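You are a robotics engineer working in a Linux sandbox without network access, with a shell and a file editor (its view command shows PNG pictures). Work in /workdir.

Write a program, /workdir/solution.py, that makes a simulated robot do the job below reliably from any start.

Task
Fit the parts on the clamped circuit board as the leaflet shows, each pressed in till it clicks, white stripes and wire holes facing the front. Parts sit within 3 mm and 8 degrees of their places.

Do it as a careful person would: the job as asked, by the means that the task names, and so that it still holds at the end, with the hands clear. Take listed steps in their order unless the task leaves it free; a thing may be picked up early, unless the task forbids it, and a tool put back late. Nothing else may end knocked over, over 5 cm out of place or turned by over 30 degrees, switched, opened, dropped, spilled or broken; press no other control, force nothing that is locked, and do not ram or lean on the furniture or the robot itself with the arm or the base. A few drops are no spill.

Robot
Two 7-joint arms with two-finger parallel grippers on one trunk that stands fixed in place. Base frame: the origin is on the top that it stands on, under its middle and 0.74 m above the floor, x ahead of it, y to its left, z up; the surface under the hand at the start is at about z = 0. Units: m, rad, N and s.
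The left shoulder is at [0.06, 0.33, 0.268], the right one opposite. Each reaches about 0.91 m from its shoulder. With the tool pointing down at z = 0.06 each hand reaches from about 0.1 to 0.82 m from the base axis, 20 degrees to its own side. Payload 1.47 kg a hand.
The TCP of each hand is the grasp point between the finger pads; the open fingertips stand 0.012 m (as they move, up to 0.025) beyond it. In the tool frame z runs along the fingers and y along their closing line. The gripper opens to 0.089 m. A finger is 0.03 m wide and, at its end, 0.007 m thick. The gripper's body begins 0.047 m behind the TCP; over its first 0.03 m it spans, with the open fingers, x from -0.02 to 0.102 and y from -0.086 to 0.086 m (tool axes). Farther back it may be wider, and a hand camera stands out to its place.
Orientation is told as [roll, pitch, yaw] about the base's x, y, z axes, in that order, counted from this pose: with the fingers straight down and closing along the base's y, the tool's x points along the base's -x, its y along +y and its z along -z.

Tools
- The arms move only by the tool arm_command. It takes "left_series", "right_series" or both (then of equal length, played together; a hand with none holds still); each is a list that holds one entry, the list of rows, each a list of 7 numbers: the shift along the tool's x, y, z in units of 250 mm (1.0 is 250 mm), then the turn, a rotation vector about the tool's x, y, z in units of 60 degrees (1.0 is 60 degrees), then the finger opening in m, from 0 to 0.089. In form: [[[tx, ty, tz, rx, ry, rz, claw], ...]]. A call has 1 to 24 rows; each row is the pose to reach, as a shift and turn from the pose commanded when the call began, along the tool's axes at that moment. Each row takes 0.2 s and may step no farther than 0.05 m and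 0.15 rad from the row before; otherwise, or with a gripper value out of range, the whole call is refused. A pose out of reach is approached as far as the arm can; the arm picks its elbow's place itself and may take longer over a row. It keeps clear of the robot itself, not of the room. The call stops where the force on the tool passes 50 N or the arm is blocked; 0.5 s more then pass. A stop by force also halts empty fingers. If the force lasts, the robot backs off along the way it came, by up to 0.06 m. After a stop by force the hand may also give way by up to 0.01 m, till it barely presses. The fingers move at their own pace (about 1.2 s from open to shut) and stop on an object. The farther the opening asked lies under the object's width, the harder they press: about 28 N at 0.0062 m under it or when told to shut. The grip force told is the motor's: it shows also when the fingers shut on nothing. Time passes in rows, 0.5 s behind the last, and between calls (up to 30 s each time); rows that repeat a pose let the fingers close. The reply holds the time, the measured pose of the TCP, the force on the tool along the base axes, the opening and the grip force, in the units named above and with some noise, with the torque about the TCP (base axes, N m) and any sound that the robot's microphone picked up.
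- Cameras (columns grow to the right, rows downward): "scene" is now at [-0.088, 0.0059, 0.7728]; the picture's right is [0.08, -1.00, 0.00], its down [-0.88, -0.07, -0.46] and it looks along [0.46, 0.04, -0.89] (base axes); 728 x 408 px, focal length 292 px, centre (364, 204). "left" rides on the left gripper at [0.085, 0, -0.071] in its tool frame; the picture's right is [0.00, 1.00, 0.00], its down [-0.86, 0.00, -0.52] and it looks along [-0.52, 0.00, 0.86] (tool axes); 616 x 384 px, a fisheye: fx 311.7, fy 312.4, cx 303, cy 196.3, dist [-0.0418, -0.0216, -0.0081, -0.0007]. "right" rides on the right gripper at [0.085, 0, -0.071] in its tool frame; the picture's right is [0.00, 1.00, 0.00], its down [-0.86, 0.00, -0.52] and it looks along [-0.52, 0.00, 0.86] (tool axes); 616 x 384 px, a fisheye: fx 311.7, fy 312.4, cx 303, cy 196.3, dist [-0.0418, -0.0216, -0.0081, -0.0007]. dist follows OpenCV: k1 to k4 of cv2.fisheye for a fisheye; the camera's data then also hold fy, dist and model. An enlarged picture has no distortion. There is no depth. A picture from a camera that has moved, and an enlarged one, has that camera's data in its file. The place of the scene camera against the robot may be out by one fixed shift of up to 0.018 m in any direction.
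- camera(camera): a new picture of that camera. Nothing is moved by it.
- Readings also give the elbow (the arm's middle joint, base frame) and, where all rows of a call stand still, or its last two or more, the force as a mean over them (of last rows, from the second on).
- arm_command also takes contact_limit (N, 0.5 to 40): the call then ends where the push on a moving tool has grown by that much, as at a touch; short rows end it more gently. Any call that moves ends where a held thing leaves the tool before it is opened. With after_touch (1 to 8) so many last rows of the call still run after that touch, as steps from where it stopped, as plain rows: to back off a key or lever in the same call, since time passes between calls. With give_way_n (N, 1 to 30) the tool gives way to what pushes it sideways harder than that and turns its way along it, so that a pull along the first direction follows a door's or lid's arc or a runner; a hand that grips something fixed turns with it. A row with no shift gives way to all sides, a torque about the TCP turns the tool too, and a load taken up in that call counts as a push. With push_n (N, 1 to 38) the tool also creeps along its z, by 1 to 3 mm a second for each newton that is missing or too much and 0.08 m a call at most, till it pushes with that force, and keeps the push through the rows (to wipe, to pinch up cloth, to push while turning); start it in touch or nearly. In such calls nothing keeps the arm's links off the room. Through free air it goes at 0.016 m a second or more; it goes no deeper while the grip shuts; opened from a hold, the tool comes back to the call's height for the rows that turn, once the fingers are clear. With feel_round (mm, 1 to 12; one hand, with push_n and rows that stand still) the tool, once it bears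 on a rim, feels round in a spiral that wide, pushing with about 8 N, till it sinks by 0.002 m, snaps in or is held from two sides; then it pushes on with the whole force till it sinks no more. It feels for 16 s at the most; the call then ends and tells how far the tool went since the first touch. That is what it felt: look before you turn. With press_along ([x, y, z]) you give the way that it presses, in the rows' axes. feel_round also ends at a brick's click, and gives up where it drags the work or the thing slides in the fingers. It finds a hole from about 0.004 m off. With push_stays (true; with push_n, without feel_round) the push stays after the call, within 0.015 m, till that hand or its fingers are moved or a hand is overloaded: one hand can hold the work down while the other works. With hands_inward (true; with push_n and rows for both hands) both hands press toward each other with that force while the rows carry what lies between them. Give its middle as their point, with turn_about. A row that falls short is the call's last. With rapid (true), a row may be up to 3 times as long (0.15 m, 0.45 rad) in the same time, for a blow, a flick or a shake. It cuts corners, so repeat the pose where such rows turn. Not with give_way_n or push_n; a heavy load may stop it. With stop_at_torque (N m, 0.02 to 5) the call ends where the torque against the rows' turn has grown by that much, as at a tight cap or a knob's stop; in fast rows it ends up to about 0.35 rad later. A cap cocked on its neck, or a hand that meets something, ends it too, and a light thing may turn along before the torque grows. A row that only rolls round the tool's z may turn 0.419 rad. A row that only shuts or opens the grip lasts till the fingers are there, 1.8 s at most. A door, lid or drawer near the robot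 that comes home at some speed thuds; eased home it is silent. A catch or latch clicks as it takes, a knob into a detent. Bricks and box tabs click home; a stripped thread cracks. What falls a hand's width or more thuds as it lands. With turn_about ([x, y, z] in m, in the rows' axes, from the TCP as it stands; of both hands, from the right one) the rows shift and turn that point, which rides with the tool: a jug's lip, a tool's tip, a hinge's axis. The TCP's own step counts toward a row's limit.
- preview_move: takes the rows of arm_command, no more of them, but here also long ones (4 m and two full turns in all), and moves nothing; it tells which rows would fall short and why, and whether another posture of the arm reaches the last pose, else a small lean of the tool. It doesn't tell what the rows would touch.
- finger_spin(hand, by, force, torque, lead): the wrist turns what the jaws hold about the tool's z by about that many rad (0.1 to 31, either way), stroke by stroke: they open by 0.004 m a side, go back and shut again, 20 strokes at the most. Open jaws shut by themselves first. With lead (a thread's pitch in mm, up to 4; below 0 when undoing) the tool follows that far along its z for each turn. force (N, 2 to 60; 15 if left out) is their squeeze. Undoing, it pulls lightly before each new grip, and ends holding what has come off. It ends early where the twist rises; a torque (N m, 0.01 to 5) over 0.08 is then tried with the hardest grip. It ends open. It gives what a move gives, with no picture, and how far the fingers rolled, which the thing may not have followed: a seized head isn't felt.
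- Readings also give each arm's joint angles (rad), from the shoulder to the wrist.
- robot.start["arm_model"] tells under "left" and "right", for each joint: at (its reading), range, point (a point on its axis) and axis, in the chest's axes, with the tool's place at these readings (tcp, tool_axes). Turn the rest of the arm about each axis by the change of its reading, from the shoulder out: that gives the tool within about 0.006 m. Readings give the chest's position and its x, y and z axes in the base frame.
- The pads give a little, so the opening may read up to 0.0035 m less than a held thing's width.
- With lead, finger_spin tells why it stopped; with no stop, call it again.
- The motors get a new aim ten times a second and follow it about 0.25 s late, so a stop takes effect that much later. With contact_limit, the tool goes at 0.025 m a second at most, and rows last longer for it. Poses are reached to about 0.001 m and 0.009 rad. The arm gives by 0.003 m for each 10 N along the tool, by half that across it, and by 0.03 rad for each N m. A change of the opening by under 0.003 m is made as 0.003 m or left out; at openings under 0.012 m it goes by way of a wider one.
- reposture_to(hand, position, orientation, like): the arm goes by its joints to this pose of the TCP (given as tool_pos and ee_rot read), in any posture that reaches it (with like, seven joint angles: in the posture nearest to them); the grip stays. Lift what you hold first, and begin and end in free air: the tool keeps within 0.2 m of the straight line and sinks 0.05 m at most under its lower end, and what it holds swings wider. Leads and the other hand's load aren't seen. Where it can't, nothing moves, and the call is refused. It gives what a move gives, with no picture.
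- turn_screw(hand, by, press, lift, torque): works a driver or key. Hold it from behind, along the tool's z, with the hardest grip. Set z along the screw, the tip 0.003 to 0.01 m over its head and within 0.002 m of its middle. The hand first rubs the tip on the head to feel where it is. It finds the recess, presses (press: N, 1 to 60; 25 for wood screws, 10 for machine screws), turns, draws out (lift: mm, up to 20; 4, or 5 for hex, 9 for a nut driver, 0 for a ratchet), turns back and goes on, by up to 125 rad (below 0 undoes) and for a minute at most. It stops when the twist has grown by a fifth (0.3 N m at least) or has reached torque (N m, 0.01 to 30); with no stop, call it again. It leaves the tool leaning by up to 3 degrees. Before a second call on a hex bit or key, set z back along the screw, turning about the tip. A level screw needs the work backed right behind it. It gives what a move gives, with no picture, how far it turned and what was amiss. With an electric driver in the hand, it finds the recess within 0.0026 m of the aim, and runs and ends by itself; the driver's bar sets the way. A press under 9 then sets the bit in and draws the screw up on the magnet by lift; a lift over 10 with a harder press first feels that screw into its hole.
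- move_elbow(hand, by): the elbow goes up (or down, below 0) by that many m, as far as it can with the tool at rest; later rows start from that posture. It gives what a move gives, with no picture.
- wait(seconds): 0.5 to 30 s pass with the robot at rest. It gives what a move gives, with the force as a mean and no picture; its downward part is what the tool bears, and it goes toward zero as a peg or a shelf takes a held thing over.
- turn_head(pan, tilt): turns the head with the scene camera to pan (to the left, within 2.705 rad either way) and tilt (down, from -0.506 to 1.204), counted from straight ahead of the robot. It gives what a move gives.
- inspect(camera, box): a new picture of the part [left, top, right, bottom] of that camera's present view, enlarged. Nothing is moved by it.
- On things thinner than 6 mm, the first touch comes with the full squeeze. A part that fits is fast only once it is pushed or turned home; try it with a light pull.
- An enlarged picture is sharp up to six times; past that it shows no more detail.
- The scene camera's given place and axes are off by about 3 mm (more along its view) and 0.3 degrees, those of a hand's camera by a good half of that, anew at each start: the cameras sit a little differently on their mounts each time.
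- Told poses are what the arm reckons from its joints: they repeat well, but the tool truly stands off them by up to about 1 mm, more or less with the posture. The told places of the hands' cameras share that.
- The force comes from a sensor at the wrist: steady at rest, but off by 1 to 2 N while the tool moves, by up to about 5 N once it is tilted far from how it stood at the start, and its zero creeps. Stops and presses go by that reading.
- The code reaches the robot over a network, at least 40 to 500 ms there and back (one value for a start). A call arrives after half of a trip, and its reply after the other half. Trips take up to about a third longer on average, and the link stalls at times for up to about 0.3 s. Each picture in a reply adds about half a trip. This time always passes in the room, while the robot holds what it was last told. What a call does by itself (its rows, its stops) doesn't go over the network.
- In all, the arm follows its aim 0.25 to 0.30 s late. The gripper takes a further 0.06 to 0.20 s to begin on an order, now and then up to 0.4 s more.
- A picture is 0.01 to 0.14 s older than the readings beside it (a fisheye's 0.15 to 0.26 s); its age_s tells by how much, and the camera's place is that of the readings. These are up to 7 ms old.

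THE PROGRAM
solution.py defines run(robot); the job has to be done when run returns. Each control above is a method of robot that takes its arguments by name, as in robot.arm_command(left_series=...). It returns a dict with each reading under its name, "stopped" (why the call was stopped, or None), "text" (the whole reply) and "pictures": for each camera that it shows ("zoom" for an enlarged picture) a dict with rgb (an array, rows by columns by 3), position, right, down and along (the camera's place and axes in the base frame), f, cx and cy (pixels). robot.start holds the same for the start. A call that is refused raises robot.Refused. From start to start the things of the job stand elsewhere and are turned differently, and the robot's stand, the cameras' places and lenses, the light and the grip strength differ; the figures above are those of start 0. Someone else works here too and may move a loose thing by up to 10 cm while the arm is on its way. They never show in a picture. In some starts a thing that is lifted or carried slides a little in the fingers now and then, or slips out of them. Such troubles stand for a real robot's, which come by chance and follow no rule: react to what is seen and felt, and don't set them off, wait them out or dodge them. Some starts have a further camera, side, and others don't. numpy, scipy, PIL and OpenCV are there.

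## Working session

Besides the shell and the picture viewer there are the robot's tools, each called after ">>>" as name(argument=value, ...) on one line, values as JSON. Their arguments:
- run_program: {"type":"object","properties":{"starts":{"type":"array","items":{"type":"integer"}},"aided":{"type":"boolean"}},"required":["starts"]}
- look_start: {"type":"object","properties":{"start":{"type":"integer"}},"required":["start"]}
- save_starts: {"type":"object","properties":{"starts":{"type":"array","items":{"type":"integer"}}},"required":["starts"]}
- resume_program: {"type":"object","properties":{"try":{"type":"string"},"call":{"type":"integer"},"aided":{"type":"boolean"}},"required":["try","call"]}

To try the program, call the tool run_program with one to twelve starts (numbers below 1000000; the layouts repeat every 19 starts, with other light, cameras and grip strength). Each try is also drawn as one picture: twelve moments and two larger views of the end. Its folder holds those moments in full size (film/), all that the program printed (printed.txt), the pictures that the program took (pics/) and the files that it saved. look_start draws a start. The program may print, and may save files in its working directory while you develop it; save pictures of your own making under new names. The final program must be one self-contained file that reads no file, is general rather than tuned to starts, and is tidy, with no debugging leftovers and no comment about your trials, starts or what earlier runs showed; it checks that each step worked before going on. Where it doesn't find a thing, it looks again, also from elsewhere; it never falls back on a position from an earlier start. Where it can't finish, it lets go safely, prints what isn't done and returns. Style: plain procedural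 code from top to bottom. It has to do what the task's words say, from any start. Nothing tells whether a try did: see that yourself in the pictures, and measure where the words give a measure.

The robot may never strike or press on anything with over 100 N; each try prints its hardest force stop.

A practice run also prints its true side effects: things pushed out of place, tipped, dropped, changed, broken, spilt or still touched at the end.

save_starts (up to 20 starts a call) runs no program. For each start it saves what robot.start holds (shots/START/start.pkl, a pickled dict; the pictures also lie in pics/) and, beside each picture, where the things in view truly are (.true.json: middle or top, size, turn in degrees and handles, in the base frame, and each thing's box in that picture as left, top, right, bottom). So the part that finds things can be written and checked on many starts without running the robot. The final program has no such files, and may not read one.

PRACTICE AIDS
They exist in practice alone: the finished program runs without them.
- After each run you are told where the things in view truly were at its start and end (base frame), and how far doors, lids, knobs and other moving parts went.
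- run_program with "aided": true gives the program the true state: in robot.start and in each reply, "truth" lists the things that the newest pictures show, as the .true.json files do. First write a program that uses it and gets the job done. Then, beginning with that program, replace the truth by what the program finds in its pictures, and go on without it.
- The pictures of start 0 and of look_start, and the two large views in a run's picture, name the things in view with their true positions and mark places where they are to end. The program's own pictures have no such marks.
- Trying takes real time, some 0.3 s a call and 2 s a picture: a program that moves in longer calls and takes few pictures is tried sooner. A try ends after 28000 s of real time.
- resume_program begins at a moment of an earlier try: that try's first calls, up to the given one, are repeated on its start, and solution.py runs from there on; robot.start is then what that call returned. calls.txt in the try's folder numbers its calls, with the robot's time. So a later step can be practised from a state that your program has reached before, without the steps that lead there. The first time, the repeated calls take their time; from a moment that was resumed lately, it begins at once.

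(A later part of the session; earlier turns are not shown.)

>>> run_program(starts=[101,102,103,104,105,106])

```text
start 101: the program ran to its end; ended at 1728 s after 1131 calls; force stops 0; side effects: none; picture: runs/046_start101/film.png
truly, at the start (base frame, m): mains terminal middle [0.458, 0.03, 0.007], turned 93.0 degrees; film capacitor middle [0.45, -0.398, 0.006], turned -106.0 degrees; ring choke middle [0.391, 0.4, 0.015], turned -65.0 degrees; dimming module middle [0.28, -0.145, 0.016], turned 73.0 degrees; bulk capacitor middle [0.553, 0.156, 0.011], turned 91.0 degrees; bulk capacitor middle [0.406, 0.119, 0.017], turned 3.0 degrees; power transformer middle [0.471, -0.295, 0.017], turned 55.0 degrees; transistor cooler middle [0.431, 0.2, 0.008], turned 78.0 degrees; output capacitor middle [0.237, -0.386, 0.008], turned -28.0 degrees; output capacitor middle [0.201, -0.248, 0.008], turned -122.0 degrees; output terminal middle [0.188, -0.039, 0.007], turned -146.0 degrees; leaflet middle [0.613, -0.095, 0.133], turned -91.0 degrees; left kitting block middle [0.298, 0.316, 0.006], turned -91.0 degrees; right kitting block middle [0.32, -0.267, 0.006], turned -87.0 degrees
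truly, at the end (base frame, m): mains terminal middle [0.296, 0.092, 0.03], turned -90.0 degrees; film capacitor middle [0.358, 0.092, 0.031], turned -90.0 degrees; ring choke middle [0.358, 0.046, 0.035], turned -90.0 degrees; dimming module middle [0.3, 0.046, 0.03], turned -90.0 degrees; bulk capacitor middle [0.36, 0.002, 0.039], turned -90.0 degrees; bulk capacitor middle [0.302, 0.003, 0.039], turned -90.0 degrees; power transformer middle [0.356, -0.047, 0.036], turned -90.0 degrees; transistor cooler middle [0.296, -0.047, 0.036], turned -90.0 degrees; output capacitor middle [0.37, -0.096, 0.034], turned -90.0 degrees; output capacitor middle [0.334, -0.096, 0.034], turned -90.0 degrees; output terminal middle [0.296, -0.096, 0.03], turned -90.0 degrees
All parts are fitted and clicked home.

start 102: the program ran to its end; ended at 1173 s after 756 calls; force stops 0; side effects: none; picture: runs/046_start102/film.png
truly, at the start (base frame, m): mains terminal middle [0.515, 0.052, 0.007], turned 114.0 degrees; film capacitor middle [0.239, -0.099, 0.006], turned 158.0 degrees; ring choke middle [0.154, 0.255, 0.009], turned -69.0 degrees; dimming module middle [0.164, -0.227, 0.008], turned 146.0 degrees; bulk capacitor middle [0.225, 0.302, 0.011], turned 45.0 degrees; bulk capacitor middle [0.461, 0.231, 0.027], turned -44.0 degrees; power transformer middle [0.627, -0.297, 0.017], turned 38.0 degrees; transistor cooler middle [0.532, 0.253, 0.008], turned 90.0 degrees; output capacitor middle [0.212, -0.189, 0.008], turned -75.0 degrees; output capacitor middle [0.306, -0.221, 0.008], turned 57.0 degrees; output terminal middle [0.49, -0.402, 0.007], turned 84.0 degrees; leaflet middle [0.656, -0.018, 0.133], turned -87.0 degrees;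 left kitting block middle [0.37, 0.23, 0.006], turned -90.0 degrees; right kitting block middle [0.359, -0.326, 0.006], turned -89.0 degrees
truly, at the end (base frame, m): mains terminal middle [0.346, 0.042, 0.03], turned -90.0 degrees; film capacitor middle [0.408, 0.042, 0.031], turned -90.0 degrees; ring choke middle [0.408, -0.004, 0.035], turned -90.0 degrees; dimming module middle [0.35, -0.004, 0.03], turned -90.0 degrees; bulk capacitor middle [0.41, -0.048, 0.039], turned -90.0 degrees; bulk capacitor middle [0.352, -0.047, 0.039], turned -90.0 degrees; power transformer middle [0.406, -0.097, 0.036], turned -90.0 degrees; transistor cooler middle [0.346, -0.097, 0.036], turned -90.0 degrees; output capacitor middle [0.42, -0.146, 0.034], turned -90.0 degrees; output capacitor middle [0.384, -0.146, 0.034], turned -90.0 degrees; output terminal middle [0.346, -0.146, 0.03], turned -90.0 degrees
All parts are fitted and clicked home.

start 103: the program ran to its end; ended at 1456 s after 807 calls; force stops 0; side effects: none; picture: runs/046_start103/film.png
truly, at the start (base frame, m): mains terminal middle [0.461, -0.039, 0.009], turned -76.0 degrees; film capacitor middle [0.482, -0.21, 0.006], turned 62.0 degrees; ring choke middle [0.261, 0.077, 0.009], turned 45.0 degrees; dimming module middle [0.144, -0.215, 0.008], turned 111.0 degrees; bulk capacitor middle [0.471, 0.352, 0.011], turned 40.0 degrees; bulk capacitor middle [0.37, 0.326, 0.014], turned 59.0 degrees; power transformer middle [0.268, -0.206, 0.017], turned -180.0 degrees; transistor cooler middle [0.556, 0.187, 0.008], turned -25.0 degrees; output capacitor middle [0.218, -0.206, 0.008], turned -97.0 degrees; output capacitor middle [0.289, -0.055, 0.008], turned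 158.0 degrees; output terminal middle [0.47, 0.007, 0.007], turned 100.0 degrees; left kitting block middle [0.335, 0.236, 0.006], turned -97.0 degrees; leaflet middle [0.62, -0.074, 0.133], turned -89.0 degrees; right kitting block middle [0.37, -0.33, 0.006], turned -90.0 degrees
truly, at the end (base frame, m): mains terminal middle [0.346, 0.042, 0.031], turned -90.0 degrees; film capacitor middle [0.408, 0.042, 0.031], turned -90.0 degrees; ring choke middle [0.408, -0.004, 0.035], turned -90.0 degrees; dimming module middle [0.35, -0.004, 0.03], turned -90.0 degrees; bulk capacitor middle [0.41, -0.048, 0.039], turned -90.0 degrees; bulk capacitor middle [0.352, -0.048, 0.039], turned -90.0 degrees; power transformer middle [0.406, -0.097, 0.036], turned -90.0 degrees; transistor cooler middle [0.346, -0.097, 0.036], turned -90.0 degrees; output capacitor middle [0.42, -0.146, 0.034], turned -90.0 degrees; output capacitor middle [0.384, -0.146, 0.034], turned -90.0 degrees; output terminal middle [0.346, -0.146, 0.03], turned -90.0 degrees
All parts are fitted and clicked home.

start 104: the program ran to its end; ended at 1373 s after 766 calls; force stops 0; side effects: none; picture: runs/046_start104/film.png
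truly, at the start (base frame, m): mains terminal middle [0.386, 0.36, 0.007], turned 147.0 degrees; film capacitor middle [0.264, -0.084, 0.006], turned 112.0 degrees; ring choke middle [0.453, 0.107, 0.013], turned 97.0 degrees; dimming module middle [0.486, -0.153, 0.008], turned 120.0 degrees; bulk capacitor middle [0.081, 0.227, 0.011], turned -2.0 degrees; bulk capacitor middle [0.464, -0.015, 0.016], turned -19.0 degrees; power transformer middle [0.566, -0.425, 0.017], turned -71.0 degrees; transistor cooler middle [0.568, 0.264, 0.008], turned -117.0 degrees; output capacitor middle [0.391, -0.417, 0.008], turned -176.0 degrees; output capacitor middle [0.5, -0.11, 0.008], turned -169.0 degrees; output terminal middle [0.528, -0.261, 0.007], turned -63.0 degrees; right kitting block middle [0.37, -0.33, 0.006], turned -90.0 degrees; left kitting block middle [0.37, 0.23, 0.006], turned -90.0 degrees; leaflet middle [0.638, 0.005, 0.133], turned -91.0 degrees
truly, at the end (base frame, m): mains terminal middle [0.346, 0.042, 0.03], turned -90.0 degrees; film capacitor middle [0.408, 0.042, 0.031], turned -90.0 degrees; ring choke middle [0.408, -0.004, 0.035], turned -90.0 degrees; dimming module middle [0.35, -0.004, 0.03], turned -90.0 degrees; bulk capacitor middle [0.41, -0.048, 0.039], turned -90.0 degrees; bulk capacitor middle [0.352, -0.048, 0.039], turned -90.0 degrees; power transformer middle [0.406, -0.097, 0.036], turned -90.0 degrees; transistor cooler middle [0.346, -0.097, 0.036], turned -91.0 degrees; output capacitor middle [0.42, -0.146, 0.034], turned -90.0 degrees; output capacitor middle [0.384, -0.145, 0.034], turned -90.0 degrees; output terminal middle [0.346, -0.146, 0.03], turned -89.0 degrees
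All parts are fitted and clicked home.

start 105: the program ran to its end; ended at 2695 s after 1721 calls; force stops 0; side effects: none; picture: runs/046_start105/film.png
truly, at the start (base frame, m): mains terminal middle [0.189, 0.129, 0.007], turned -134.0 degrees; film capacitor middle [0.458, -0.226, 0.006], turned 23.0 degrees; ring choke middle [0.328, 0.391, 0.012], turned 174.0 degrees; dimming module middle [0.199, -0.013, 0.008], turned 97.0 degrees; bulk capacitor middle [0.191, 0.201, 0.011], turned 106.0 degrees; bulk capacitor middle [0.47, 0.144, 0.011], turned -176.0 degrees; power transformer middle [0.347, -0.402, 0.017], turned -139.0 degrees; transistor cooler middle [0.416, 0.509, 0.008], turned -36.0 degrees; output capacitor middle [0.468, -0.091, 0.008], turned 0.0 degrees; output capacitor middle [0.224, -0.135, 0.008], turned 166.0 degrees; output terminal middle [0.078, -0.235, 0.007], turned 155.0 degrees; right kitting block middle [0.32, -0.23, 0.006], turned -90.0 degrees; left kitting block middle [0.353, 0.301, 0.006], turned -86.0 degrees; leaflet middle [0.613, 0.04, 0.133], turned -103.0 degrees; board carton middle [0.66, -0.45, 0.06], turned -86.0 degrees
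truly, at the end (base frame, m): mains terminal middle [0.296, 0.142, 0.03], turned -90.0 degrees; film capacitor middle [0.358, 0.142, 0.031], turned -90.0 degrees; ring choke middle [0.328, 0.391, 0.012], turned 174.0 degrees; dimming module middle [0.3, 0.096, 0.03], turned -90.0 degrees; bulk capacitor middle [0.191, 0.201, 0.011], turned 106.0 degrees; bulk capacitor middle [0.47, 0.144, 0.011], turned -176.0 degrees; power transformer middle [0.347, -0.402, 0.017], turned -139.0 degrees; transistor cooler middle [0.416, 0.509, 0.008], turned -36.0 degrees; output capacitor middle [0.314, -0.14, 0.008], turned 57.0 degrees; output capacitor middle [0.37, -0.046, 0.034], turned -90.0 degrees; output terminal middle [0.296, -0.046, 0.03], turned -90.0 degrees
Not done: output capacitor, ring choke, transistor cooler, transformer, bulk capacitor, bulk capacitor not fitted.

start 106: the program ran to its end; ended at 1542 s after 980 calls; force stops 0; side effects: none; picture: runs/046_start106/film.png
truly, at the start (base frame, m): mains terminal middle [0.134, 0.18, 0.007], turned -98.0 degrees; film capacitor middle [0.279, -0.37, 0.02], turned -43.0 degrees; ring choke middle [0.39, 0.0, 0.015], turned -4.0 degrees; dimming module middle [0.235, -0.078, 0.008], turned -35.0 degrees; bulk capacitor middle [0.461, 0.033, 0.011], turned -28.0 degrees; bulk capacitor middle [0.18, 0.075, 0.011], turned 138.0 degrees; power transformer middle [0.446, -0.588, 0.017], turned 72.0 degrees; transistor cooler middle [0.346, 0.013, 0.011], turned -73.0 degrees; output capacitor middle [0.399, -0.292, 0.016], turned 174.0 degrees; output capacitor middle [0.248, -0.31, 0.008], turned -118.0 degrees; output terminal middle [0.244, -0.187, 0.007], turned 23.0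 degrees; right kitting block middle [0.382, -0.444, 0.006], turned -88.0 degrees; leaflet middle [0.627, -0.091, 0.133], turned -87.0 degrees; left kitting block middle [0.37, 0.13, 0.006], turned -90.0 degrees; board carton middle [0.71, -0.65, 0.06], turned -86.0 degrees
truly, at the end (base frame, m): mains terminal middle [0.346, -0.058, 0.03], turned -90.0 degrees; film capacitor middle [0.408, -0.058, 0.031], turned -90.0 degrees; ring choke middle [0.408, -0.104, 0.035], turned -90.0 degrees; dimming module middle [0.35, -0.104, 0.03], turned -90.0 degrees; bulk capacitor middle [0.352, -0.148, 0.039], turned -90.0 degrees; bulk capacitor middle [0.41, -0.147, 0.039], turned -90.0 degrees; power transformer middle [0.406, -0.197, 0.036], turned -90.0 degrees; transistor cooler middle [0.346, -0.197, 0.036], turned -90.0 degrees; output capacitor middle [0.384, -0.246, 0.034], turned -90.0 degrees; output capacitor middle [0.42, -0.246, 0.034], turned -90.0 degrees; output terminal middle [0.346, -0.246, 0.03], turned -90.0 degrees; right kitting block middle [0.382, -0.444, 0.006], turned -88.0 degrees
All parts are fitted and clicked home.
```

```bash
cd /workdir; python dev/story.py '046*' | cut -c1-900
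```

```text
## 101
   3:film@215 E95 fooR i71 i70 LOST MAP E101 anyL put E98 fooR i75 i67 LOST MAP E60 anyR put E55 anyL put E59 anyL put E50 anyL put E49 anyL put E47 anyL put E96 fooL i70 i70 i69 i72 d-0.8 h0 CLICK
   4:outp@555 E80 anyR put E81 anyR put E62 fooR i35 i38 i39 d-1.9 h0 CLICK
   9:bulk@891 E80 fooL i74 i66 i67 d-2.4 h0 h2 i68 htips MAP E59 topR i73 d-0.4 h0 CLICK
   10:bulk@1048 e e E99 fooL i80 i79 i80 d-1.3 h0 h2
## 102
   10:bulk@674 E66 NOPLAN rocked rocked rocked i78 i77 d-0.5 h0 CLICK
## 103
   5:outp@372 E63 fooR i31 i23 d-0.4 h0 h2 CLICK
   6:ring@436 e MAP E83 fooR i78 i43 d0.6 h0 CLICK
   10:bulk@721 e e E97 fooL refused i82 i81 i82 d-1.0 h0 CLICK
## 104
   10:bulk@685 E113 fooR i80 i83 d-0.9 h0 h2 CLICK
## 105
   4:outp@275 E77 fooL i26 i30 d-0.3 h0 h2 CLICK
   5:outp@332 E61 fooR i38 LOST MAP E66 NOPLAN e*3 MAP e*9 MAP E65 NOPLAN e MAP e e MAP e*10 MAP E63 NOPLAN e MAP e e MAP e*10 MAP E63 NOPLAN e MAP e*4 MAP e*10 MAP E66 NOPLAN e MAP e*5 MAP e*8 MAP E62 NOPLAN e MAP e*7 MAP e*8 MAP E64 NOPLAN e MAP e*4 MAP e*8 MAP E62 NOPLAN e MAP e e MAP e*9 MAP E65 NOPLAN
## 106
   3:film@227 E60 NOPLAN rocked rocked rocked rocked rocked rocked rocked rocked badgrip E95 anyR put E94 fooR i69 i60 i68 i69 d-1.0 h0 CLICK
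   4:outp@371 E72 fooL i8 i22 d0.6 h0 h2 i21 d-0.2 h0 i25 i31 d1.5 h0 h4 CLICK
   8:tran@723 E167 topR noway put MAP E172 topR i189 d0.0 h0 CLICK
   9:bulk@812 E100 fooR i73 i60 d0.6 h0 h2 i50 i60 d-0.9 h0 h3 CLICK
```

```bash
cd /workdir; awk '$1>=330 && $1<=420' runs/046_start105/log.txt | cut -c1-260 | head -70; ls runs/046_start105 | grep -E '^d0(3|4)' | head -60
```

```text
332 ===== 5 output capacitor t 581.9 wall 454
339 fits {'output capacitor': 62}
339 examine d026 output capacitor [ 0.466 -0.094  0.012] -> output capacitor 61 [ 0.468 -0.092  0.007] tilt 91
339 plan output capacitor {'merit': np.float64(1.4945823743981779), 'tips': array([ 0.469, -0.076,  0.007]), 'width': np.float64(0.015969133421537333), 'opening': np.float64(0.022969133421537332), 'role': 'foot', 'hand': 'right'}
343 last look d027 right 59.0 [-0.3 -0.2  0. ] [-0. -0.  0.]
345 close in None [-0.1  0.1 -0.2]
346 grip right output capacitor 0.016 0.0156 28.0
347 load [[-0.1   0.2  -0.1 ]
354 slipped 38 38
354 skewed 38 34
354 rolled 39 30
354 in hand d028 right 38.0 [ 0.2 -0.1  0.3] [ 0.5 -1.  -0. ]
354 taking [-42.991   0.     24.337] 0.015962188567217754 68.0
356 close in None [-0.2 -0.1  0.8]
357 grip left output capacitor 0.016 0.0161 27.5
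366 LOST left output capacitor [ 0.334 -0.047  0.116]
393 map d029 
399 fits {'output capacitor': 65}
399 examine d030 output capacitor [ 0.315 -0.144  0.012] -> output capacitor 66 [ 0.314 -0.141  0.007] tilt 90
399 plan output capacitor None
406 examine d031 output capacitor [0.368 0.096 0.036] -> None -99
412 examine d032 output capacitor [0.33  0.186 0.017] -> None -99
418 examine d033 output capacitor [ 0.331 -0.088  0.017] -> None -99
d030_examine.jpg
d030_examine.pkl
d031_examine.jpg
d031_examine.pkl
d032_examine.jpg
d032_examine.pkl
d033_examine.jpg
d033_examine.pkl
d034_map.jpg
d035_examine.jpg
d035_examine.pkl
d036_examine.jpg
d036_examine.pkl
d037_examine.jpg
d037_examine.pkl
d038_examine.jpg
d038_examine.pkl
d039_examine.jpg
d039_examine.pkl
d040_examine.jpg
d040_examine.pkl
d041_examine.jpg
d041_examine.pkl
d042_examine.jpg
d042_examine.pkl
d043_examine.jpg
d043_examine.pkl
d044_map.jpg
d045_examine.jpg
d045_examine.pkl
d046_examine.jpg
d046_examine.pkl
d047_map.jpg
d048_examine.jpg
d048_examine.pkl
d049_examine.jpg
d049_examine.pkl
```

```bash
cd /workdir; cat src/d_arms.py src/e_move.py
```

```text
# ---------------------------------------------------------------- arm model

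OPEN = 0.089
CAMERA_AT = np.array([0.085, 0.0, -0.071])
CAMERA_AXES = axes_from(np.array([0.0, 1.0, 0.0]), [-0.519, 0.0, 0.855])
PARK = np.array([-1.45, -0.45, 0.0, 2.5, 0.0, 1.1, -1.0])
SEEDS = np.array([[swing, 0.0, 0.0, 2.2, 0.0, 1.0, roll] for swing in (-0.4, 1.0) for roll in (-2.4, 0.0, 2.4)]
                 + [[0.5 - lean, -0.5, lean, 2.4, 0.5 * lean, 1.2, roll] for lean in (-1, 1) for roll in (-2.6, 2.6)])


def finger_reach(width):
    """How far the fingertips stand beyond the TCP; they swing on 55 mm links."""
    return np.sqrt(0.055 ** 2 - (width / 2 - 0.009) ** 2) - 0.030


def read_arm(start, hand):
    model = start["arm_model"][hand]
    chest = np.array(start["chest position"]), np.array(start["chest axes"]).T
    axes = unit(np.array(model["axis"]) @ chest[1].T)
    cross = np.cross(np.eye(3), axes[:, None])
    tool_axes = Rotation.from_matrix(np.array(model["tool_axes"]).T).as_matrix()
    return {"at": np.array(model["at"]), "range": np.array(model["range"]).T, "points": place(chest, model["point"]),
            "axes": axes, "cross": cross, "tool": compose(chest, (np.array(model["tcp"]), tool_axes))}


def forward(arm, joints):
    """Tool positions, tool axes, joint points and joint axes for rows of joint angles."""
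    change = np.atleast_2d(joints) - arm["at"]
    rotation, shift = np.eye(3)[None], np.zeros((len(change), 3))
    points, axes = np.zeros((2, len(change), 7, 3))
    for j, cross in enumerate(arm["cross"]):
        points[:, j] = rotation @ arm["points"][j] + shift
        axes[:, j] = rotation @ arm["axes"][j]
        angle = change[:, j, None, None]
        rotation = rotation @ (np.eye(3) + np.sin(angle) * cross + (1 - np.cos(angle)) * (cross @ cross))
        shift = points[:, j] - rotation @ arm["points"][j]
    return rotation @ arm["tool"][0] + shift, rotation @ arm["tool"][1], points, axes


def inverse(arm, pose, joints, easing=35):
    """Joint angles for a pose from each row of seeds, and which of them reach it."""
    joints = np.array(np.atleast_2d(joints), float)
    low, high = arm["range"]
    for step in range(easing + 12):
        position, rotation, points, axes = forward(arm, joints)
        error = np.hstack([pose[0] - position, 0.3 * turn_between(rotation, pose[1])])
        motion = np.concatenate([np.cross(axes, position[:, None] - points), 0.3 * axes], 2)
        jacobian = motion.transpose(0, 2, 1)
        ease = np.zeros_like(joints)
        if step < easing:
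            ease = np.maximum(0, low + 0.5 - joints) - np.maximum(0, joints - high + 0.5)
            ease -= joints * [0, 0, 0.15, 0, 0.03, 0, 0]
        rest = error[..., None] - jacobian @ ease[..., None]
        change = ease + (motion @ np.linalg.solve(jacobian @ motion + 1e-4 * np.eye(6), rest))[..., 0]
        change *= np.minimum(1, 0.4 / (np.abs(change).max(1, keepdims=True) + 1e-9))
        joints = np.clip(joints + change, low, high)
    return joints, np.linalg.norm(error, axis=1) < 0.5 * MM


def joint_room(arm, joints):
    return np.minimum(joints - arm["range"][0], arm["range"][1] - joints).min(-1)


def hand_balls(width, holding, tips):
    """Rows of (x, y, z, radius) in the tool frame that cover the hand; with tips, also its fingertips and their load."""
    tip, half = finger_reach(width), width / 2
    balls = [(0.091, 0, -0.081, 0.022), (0.062, 0, -0.104, 0.014), (-0.038, 0, -0.098, 0.022),
             (0, 0, -0.13, 0.047), (0, 0, -0.175, 0.047), (0, 0, -0.22, 0.052), (0, 0, -0.265, 0.05)]
    for side in (1, -1):
        balls += [(0, side * 0.022, -0.067, 0.028), (0, side * 0.018, -0.1, 0.036),
                  (0, side * (half + 0.012), tip - 0.048, 0.015), (0, side * (0.8 * half + 0.034), tip - 0.075, 0.016)]
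        if tips:
            balls += [(x, side * (half + 0.005), tip - z, 0.009) for x in (-0.009, 0.009) for z in (0.007, 0.025)]
    if tips and holding:
        balls.append((0, 0, 0.026, 0.024))
    return np.array(balls)


def body_balls(cell, hand, joints, tips=True):
    """Middles and radii of the balls that cover an arm and its hand."""
    position, rotation, points, _ = forward(cell["arm"][hand], joints)
    balls = hand_balls(cell["width"][hand], cell["holds"][hand], tips)
    shoulder, elbow, wrist = points[:, 1], points[:, 3], points[:, 5]
    links = [shoulder + (points[:, 2] - shoulder) * k for k in (0, 0.35, 0.7)]
    links += [elbow + (wrist - elbow) * k for k in (0, 0.3, 0.55, 0.8, 1)]
    middles = np.concatenate([np.stack(links, 1), position[:, None] + balls[:, :3] @ rotation.transpose(0, 2, 1)], 1)
    return middles, np.concatenate([[0.11, 0.085, 0.07, 0.1, 0.075, 0.06, 0.07, 0.075], balls[:, 3]])


def trunk_balls(cell):
    """Rows of (x, y, z, radius) that cover the two arm columns and the camera mast with its foot and its drive."""
    balls = [(-0.02 - 0.06 * z, 0, z, 0.05) for z in np.arange(0, 0.85, 0.05)]
    balls += [(-0.015, 0, 0, 0.075), (0.02, 0, 0.093, 0.036), (0.05, 0, 0.093, 0.036)]
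    for hand in HANDS:
        x, y, _ = cell["arm"][hand]["points"][0]
        balls += [(x, y, z, 0.058) for z in np.arange(0.03, 0.25, 0.04)] + [(x, y, -0.005, 0.068)]
    return np.array(balls)


def column_gap(cell, positions, rotations):
    """For tool poses, the gap to the room round the columns, out of which the robot keeps its fingers as if wide open."""
    tips = positions[:, None] + corners_of((-15, -52, -30), (15, 52, 12)) @ np.swapaxes(rotations, -1, -2)
    middles = np.array([arm["points"][0][:2] + (0.017, 0) for arm in cell["arm"].values()])
    return np.linalg.norm(tips[:, :, None, :2] - middles, axis=-1).min((1, 2)) - 0.069


def clearance(cell, hand, joints, boxes, other_joints=None, tips=True):
    """Least gap of an arm to the table, the boxes and the rest of the robot, for each posture."""
    middles, radii = body_balls(cell, hand, joints, tips)
    middles, radii = middles[:, 3:], radii[3:]
    gap = (np.minimum(box_distance(middles, boxes), middles[..., 2]) - radii).min(1)
    others, other_radii = body_balls(cell, OTHER[hand], joints_of(cell, OTHER[hand]) if other_joints is None else other_joints)
    trunk = trunk_balls(cell)
    needed = radii[:, None] + np.concatenate([other_radii, trunk[:, 3]])
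    needed[:, :3] += 0.025 + cell["shyness"]
    needed[:, -len(trunk):] += cell["shyness"]
    needed[:5, -len(trunk):] -= np.where(trunk[:, 1] == 0, 0.01, 0.08)
    apart = np.linalg.norm(middles[:, :, None] - np.vstack([others[0], trunk[:, :3]]), axis=-1) - needed
    return np.min([gap, apart.min((1, 2)), column_gap(cell, *forward(cell["arm"][hand], joints)[:2])], 0)


def joints_of(cell, hand):
    return np.array(cell["reading"][hand + "_joint angles"])


def tool_pose(cell, hand):
    reading = cell["reading"]
    rotation = Rotation.from_euler("xyz", reading[hand + "_ee_rot"]).as_matrix() @ TOOL_DOWN
    return np.array(reading[hand + "_tool_pos"]), rotation


def find_posture(cell, hand, poses, other_joints=PARK):
    """The best free posture for the first pose from which the arm can go on to the others.

    In the later poses the fingertips may be close to things. Returns (cost, joint angles), or None.
    """
    arm = cell["arm"][hand]
    now = joints_of(cell, hand)
    joints, good = inverse(arm, poses[0], np.vstack([SEEDS, now]))
    joints = joints[good]
    if not len(joints):
        return None
    room, following = joint_room(arm, joints), joints
    boxes = obstacles(cell)
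    good = clearance(cell, hand, joints, boxes, other_joints) > 0.004
    for pose in poses[1:]:
        following, reached = inverse(arm, pose, following, easing=0)
        room = np.minimum(room, joint_room(arm, following))
        good &= reached & (clearance(cell, hand, following, boxes, other_joints, tips=False) > -0.002)
    stretch = np.maximum(0, 1.0 - following[:, 3])
    cost = (6 * np.maximum(0, 0.3 - room) + 0.4 * np.abs(joints[:, 2]) + 0.2 * np.abs(joints[:, 4]) + stretch
            + np.maximum(0, 0.2 - joints[:, 5]) + 0.06 * np.abs(joints - now).max(1))
    for failed in cell["failed"][hand]:
        cost += 5 * (np.abs(joints - failed).max(1) < 0.3)
    cost[~good | (room < 0.06) | (stretch > 0.4) | (joints[:, 1] < -1.3) | (joints[:, 3] > 2.8)] = np.inf
    best = np.argmin(cost)
    return (cost[best], joints[best]) if np.isfinite(cost[best]) else None


# ---------------------------------------------------------------- moving and looking

def note(cell, reply):
    cell["reading"] = reply
    cell["width"] = {hand: reply[hand + "_width"] for hand in HANDS}
    cell["clicked"] |= any(word in str(reply.get("heard")) for word in ("snap", "click"))
    return reply


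def rest(cell):
    return note(cell, cell["robot"].wait(seconds=0.5))


def wrench(cell, hand):
    """The force and the moment on a tool, as two rows."""
    return np.array([cell["reading"][hand + "_contact_force"], cell["reading"][hand + "_moment"]])


def obstacles(cell, but=None):
    """Boxes for all that is known to stand on the table."""
    return cell["tall"] + cell["low"] + [thing["box"] for thing in cell["loose"] + cell["fitted"] if thing is not but]


def command(cell, hand, rows, **options):
    """Play rows of a shift (m) and a turn (rad) along the tool's axes, the fingers staying as last asked."""
    rows = [(np.divide(row, [0.25] * 3 + [np.pi / 3] * 3)).tolist() + [cell["asked"][hand]] for row in rows]
    return note(cell, cell["robot"].arm_command(**{hand + "_series": [rows]}, **options))


def row_between(tool, pose):
    """The shift and the turn, along a tool's axes, that take it to a pose."""
    return np.concatenate([(pose[0] - tool[0]) @ tool[1], turn_between(tool[1], pose[1]) @ tool[1]])


def slide(cell, hand, pose, step=0.04, **options):
    """Take the tool along a straight line to a pose."""
    row = row_between(tool_pose(cell, hand), pose)
    count = int(np.clip(np.ceil(max(np.linalg.norm(row[:3]) / step, np.linalg.norm(row[3:]) / 0.14)), 1, 24))
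    return command(cell, hand, np.outer(np.arange(1, count + 1) / count, row), **options)


def nudge(cell, hand, shift):
    """Shift the tool's aim along the base axes."""
    return command(cell, hand, [[*shift @ tool_pose(cell, hand)[1], 0, 0, 0]] * 2)


def backed_off(tool, distance):
    return shifted(tool, -distance * tool[1][:, 2])


def withdraw(cell, hand, distance):
    """Back the tool off along its own axis."""
    slide(cell, hand, backed_off(tool_pose(cell, hand), distance), step=0.015)


def lift(cell, hand, distance):
    slide(cell, hand, shifted(tool_pose(cell, hand), distance * UP), step=0.012)


def avoid(cell, hand, joints):
    """Shun a posture that the robot would not take, and keep a little farther from its body than before."""
    cell["failed"][hand].append(joints)
    cell["shyness"] = min(cell["shyness"] + 0.005, 0.015)


def close_in(cell, hand, pose, distance):
    """Feel the way along the tool's axis over the last distance to a pose; False if the hand can't get there."""
    start = joints_of(cell, hand)
    slide(cell, hand, backed_off(pose, distance))
    stopped = slide(cell, hand, pose, step=0.005, contact_limit=5)["stopped"]
    short = np.linalg.norm(tool_pose(cell, hand)[0] - pose[0])
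    debug("close in", stopped, ((tool_pose(cell, hand)[0] - pose[0]) @ pose[1] / MM).round(1))
    if short > 0.003:
        if not stopped:
            avoid(cell, hand, start)
        slide(cell, hand, backed_off(pose, distance), step=0.015)
    elif stopped:
        withdraw(cell, hand, 1.5 * MM)
    elif short > MM:
        slide(cell, hand, pose)
    return short <= 0.003


def set_fingers(cell, hand, opening):
    """Drive the fingers to an opening and return the width at which they come to rest."""
    if cell["asked"][hand] != opening:
        cell["asked"][hand] = float(opening)
        command(cell, hand, np.zeros((1, 6)))
    return cell["width"][hand]


def is_free_way(cell, hand, stops, boxes):
    """Whether the joints can go straight from posture to posture; only near its ends may the way be as tight as they are."""
    legs = [np.linspace(first, last, 6 + int(14 * np.abs(last - first).max())) for first, last in zip(stops, stops[1:])]
    lines = [forward(cell["arm"][hand], leg)[0] for leg in legs]
    for line in lines:
        way = unit(line[-1] - line[0])
        astray = np.linalg.norm(line - line[0] - np.outer((line - line[0]) @ way, way), axis=1).max()
        if astray > 0.17 or line[:, 2].min() < min(line[0, 2], line[-1, 2]) - 0.04:
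            return False
    gaps = clearance(cell, hand, np.vstack(legs), boxes)
    gone = np.concatenate([[0], np.cumsum(np.linalg.norm(np.diff(np.vstack(lines), axis=0), axis=1))])
    return (gaps > np.minimum(0.015, np.minimum(gaps[0] + 0.1 * gone, gaps[-1] + 0.1 * (gone[-1] - gone)) - 0.003)).all()


def detours(arm, hand, now, goal):
    """Rows of postures to go by: first ones that raise the tool and draw it in, then ones spread round the way."""
    ends = forward(arm, np.vstack([now, goal]))[0]
    ways = itertools.product(((0.05, 0), (0.1, 0), (0.05, 0.07), (0.16, 0.05), (0.1, 0.14), (0.1, -0.06)),
                             ((0.5,), (0.25, 0.75), (0, 1), (0, 0.5, 1)))
    for (rise, inward), shares in sorted(ways, key=lambda way: np.abs(way[0]).sum() + 0.04 * len(way[1])):
        joints = now + np.outer(shares, goal - now)
        position, rotation, _, _ = forward(arm, joints)
        position[:, 2] = np.maximum(position[:, 2], np.interp(shares, (0, 1), ends[:, 2])) + rise
        position += inward * unit([0.25, 0.3 * SIDE[hand], 0] - position * [1, 1, 0])
        joints, reached = inverse(arm, (position, rotation), joints, easing=0)
        if reached.all():
            yield joints
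    random = np.random.default_rng(0)
    for shares in [(0.5,), (0.2, 0.7), (0, 0.5, 1)] * 100:
        joints = now + np.outer(shares, goal - now) + random.normal(0, 0.25, 7)
        if joints[:, 3].max() < 2.75:
            yield joints


def plan_path(cell, hand, goal):
    """Postures that lead from the present one to the goal through free air, or None."""
    arm, now, boxes = cell["arm"][hand], joints_of(cell, hand), obstacles(cell) + grown(cell["tall"], 0.015)
    if is_free_way(cell, hand, [now, goal], boxes):
        return [goal]
    for between in detours(arm, hand, now, goal):
        if (joint_room(arm, between).min() > 0.02 and clearance(cell, hand, between, boxes).min() > 0.005
                and is_free_way(cell, hand, [now, *between, goal], boxes)):
            return [*between, goal]
    return None


def swing(cell, hand, joints, pose=None, splits=2):
    """One move by the joints; a move that the robot refuses is tried in halves."""
    if pose is None:
        position, rotation, _, _ = forward(cell["arm"][hand], joints)
        pose = position[0], rotation[0]
    angles = Rotation.from_matrix(pose[1] @ TOOL_DOWN).as_euler("xyz")
    try:
        reply = cell["robot"].reposture_to(hand=hand, position=pose[0].tolist(), orientation=angles.tolist(),
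                                           like=joints.tolist())
    except cell["robot"].Refused:
        debug("refused", hand, joints_of(cell, hand), joints)
        halfway = (joints_of(cell, hand) + joints) / 2
        return splits > 0 and swing(cell, hand, halfway, None, splits - 1) and swing(cell, hand, joints, pose, splits - 1)
    note(cell, reply)
    if reply["stopped"]:
        cell["stale"] = True
    debug("swing", hand, pose[0], joints, reply["time_s"], reply["stopped"])
    return np.linalg.norm(tool_pose(cell, hand)[0] - pose[0]) < 0.01


def travel(cell, hand, joints, pose=None):
    """Bring an arm to a posture through free air; a posture that it fails to reach is avoided from then on."""
    path = plan_path(cell, hand, joints)
    if path and all(swing(cell, hand, stop) for stop in path[:-1]) and swing(cell, hand, joints, pose):
        return True
    debug("no way" if path else "no path", hand, joints_of(cell, hand), joints)
    avoid(cell, hand, joints)
    return False


def is_parked(cell, hand):
    return np.abs(joints_of(cell, hand) - PARK)[[1, 3]].max() < 0.3 and joints_of(cell, hand)[0] < -1.0


def park(cell, hand):
    """Swing an arm out to its own side, clear of the work and of the scene camera's view."""
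    return is_parked(cell, hand) or travel(cell, hand, PARK)


def go_to(cell, hand, poses):
    """Travel to the first pose, in a posture from which the others can be reached; an idle other arm is parked."""
    found = find_posture(cell, hand, poses)
    if found is None:
        return False
    if not cell["holds"][OTHER[hand]]:
        park(cell, OTHER[hand])
    return travel(cell, hand, found[1], poses[0])


def aim_pose(point, heading, lean, distance):
    """Tool pose with its x axis toward a heading, leaning so far, whose camera looks at a point."""
    rotation = turn(UP * heading) @ turn([0, -lean, 0]) @ np.diag([1.0, -1.0, -1.0])
    return point - rotation @ (CAMERA_AT + distance * CAMERA_AXES[:, 2]), rotation


def as_view(picture, at, mat):
    """A picture with its camera's pose and the mat's tone in it."""
    axes = Rotation.from_matrix(np.stack([picture["right"], picture["down"], picture["along"]], 1)).as_matrix()
    return {"rgb": picture["rgb"], "at": np.array(at), "axes": axes, "f": picture["f"],
            "centre": np.array([picture["cx"], picture["cy"]]), "mat": mat_tone(picture["rgb"], mat)}


def enlarged(cell, camera, middle, half):
    """An enlarged picture of a square round a pixel, kept within the camera's view."""
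    size = np.array(cell["lens"][camera]["rgb"].shape[1::-1])
    half = np.clip(half, 52, size[1] / 2 - 1)
    middle = np.clip(middle, half, size - half)
    area = np.concatenate([middle - half, middle + half]).round().astype(int).tolist()
    return cell["robot"].inspect(camera=camera, box=area)["pictures"]["zoom"]


def look(cell, hand, point, radius):
    """An enlarged picture from a hand's camera of what lies within a radius of a point."""
    rest(cell)
    lens = cell["lens"][hand]
    tool = tool_pose(cell, hand)
    ray = (place(invert(tool), point) - CAMERA_AT) @ CAMERA_AXES
    off_axis = np.arctan2(np.hypot(ray[0], ray[1]), ray[2])
    middle = np.array([lens["cx"], lens["cy"]]) + lens["f"] * off_axis * unit(ray[:2])
    picture = enlarged(cell, hand, middle, lens["f"] * np.arctan(radius / np.linalg.norm(ray)))
    view = as_view(picture, place(tool, cell["mount"][hand]), cell["mat"][hand])
    return dict(view, camera=hand, tool=tool, width=cell["width"][hand])
```

View /workdir/runs/046_start105/d030_examine.jpg

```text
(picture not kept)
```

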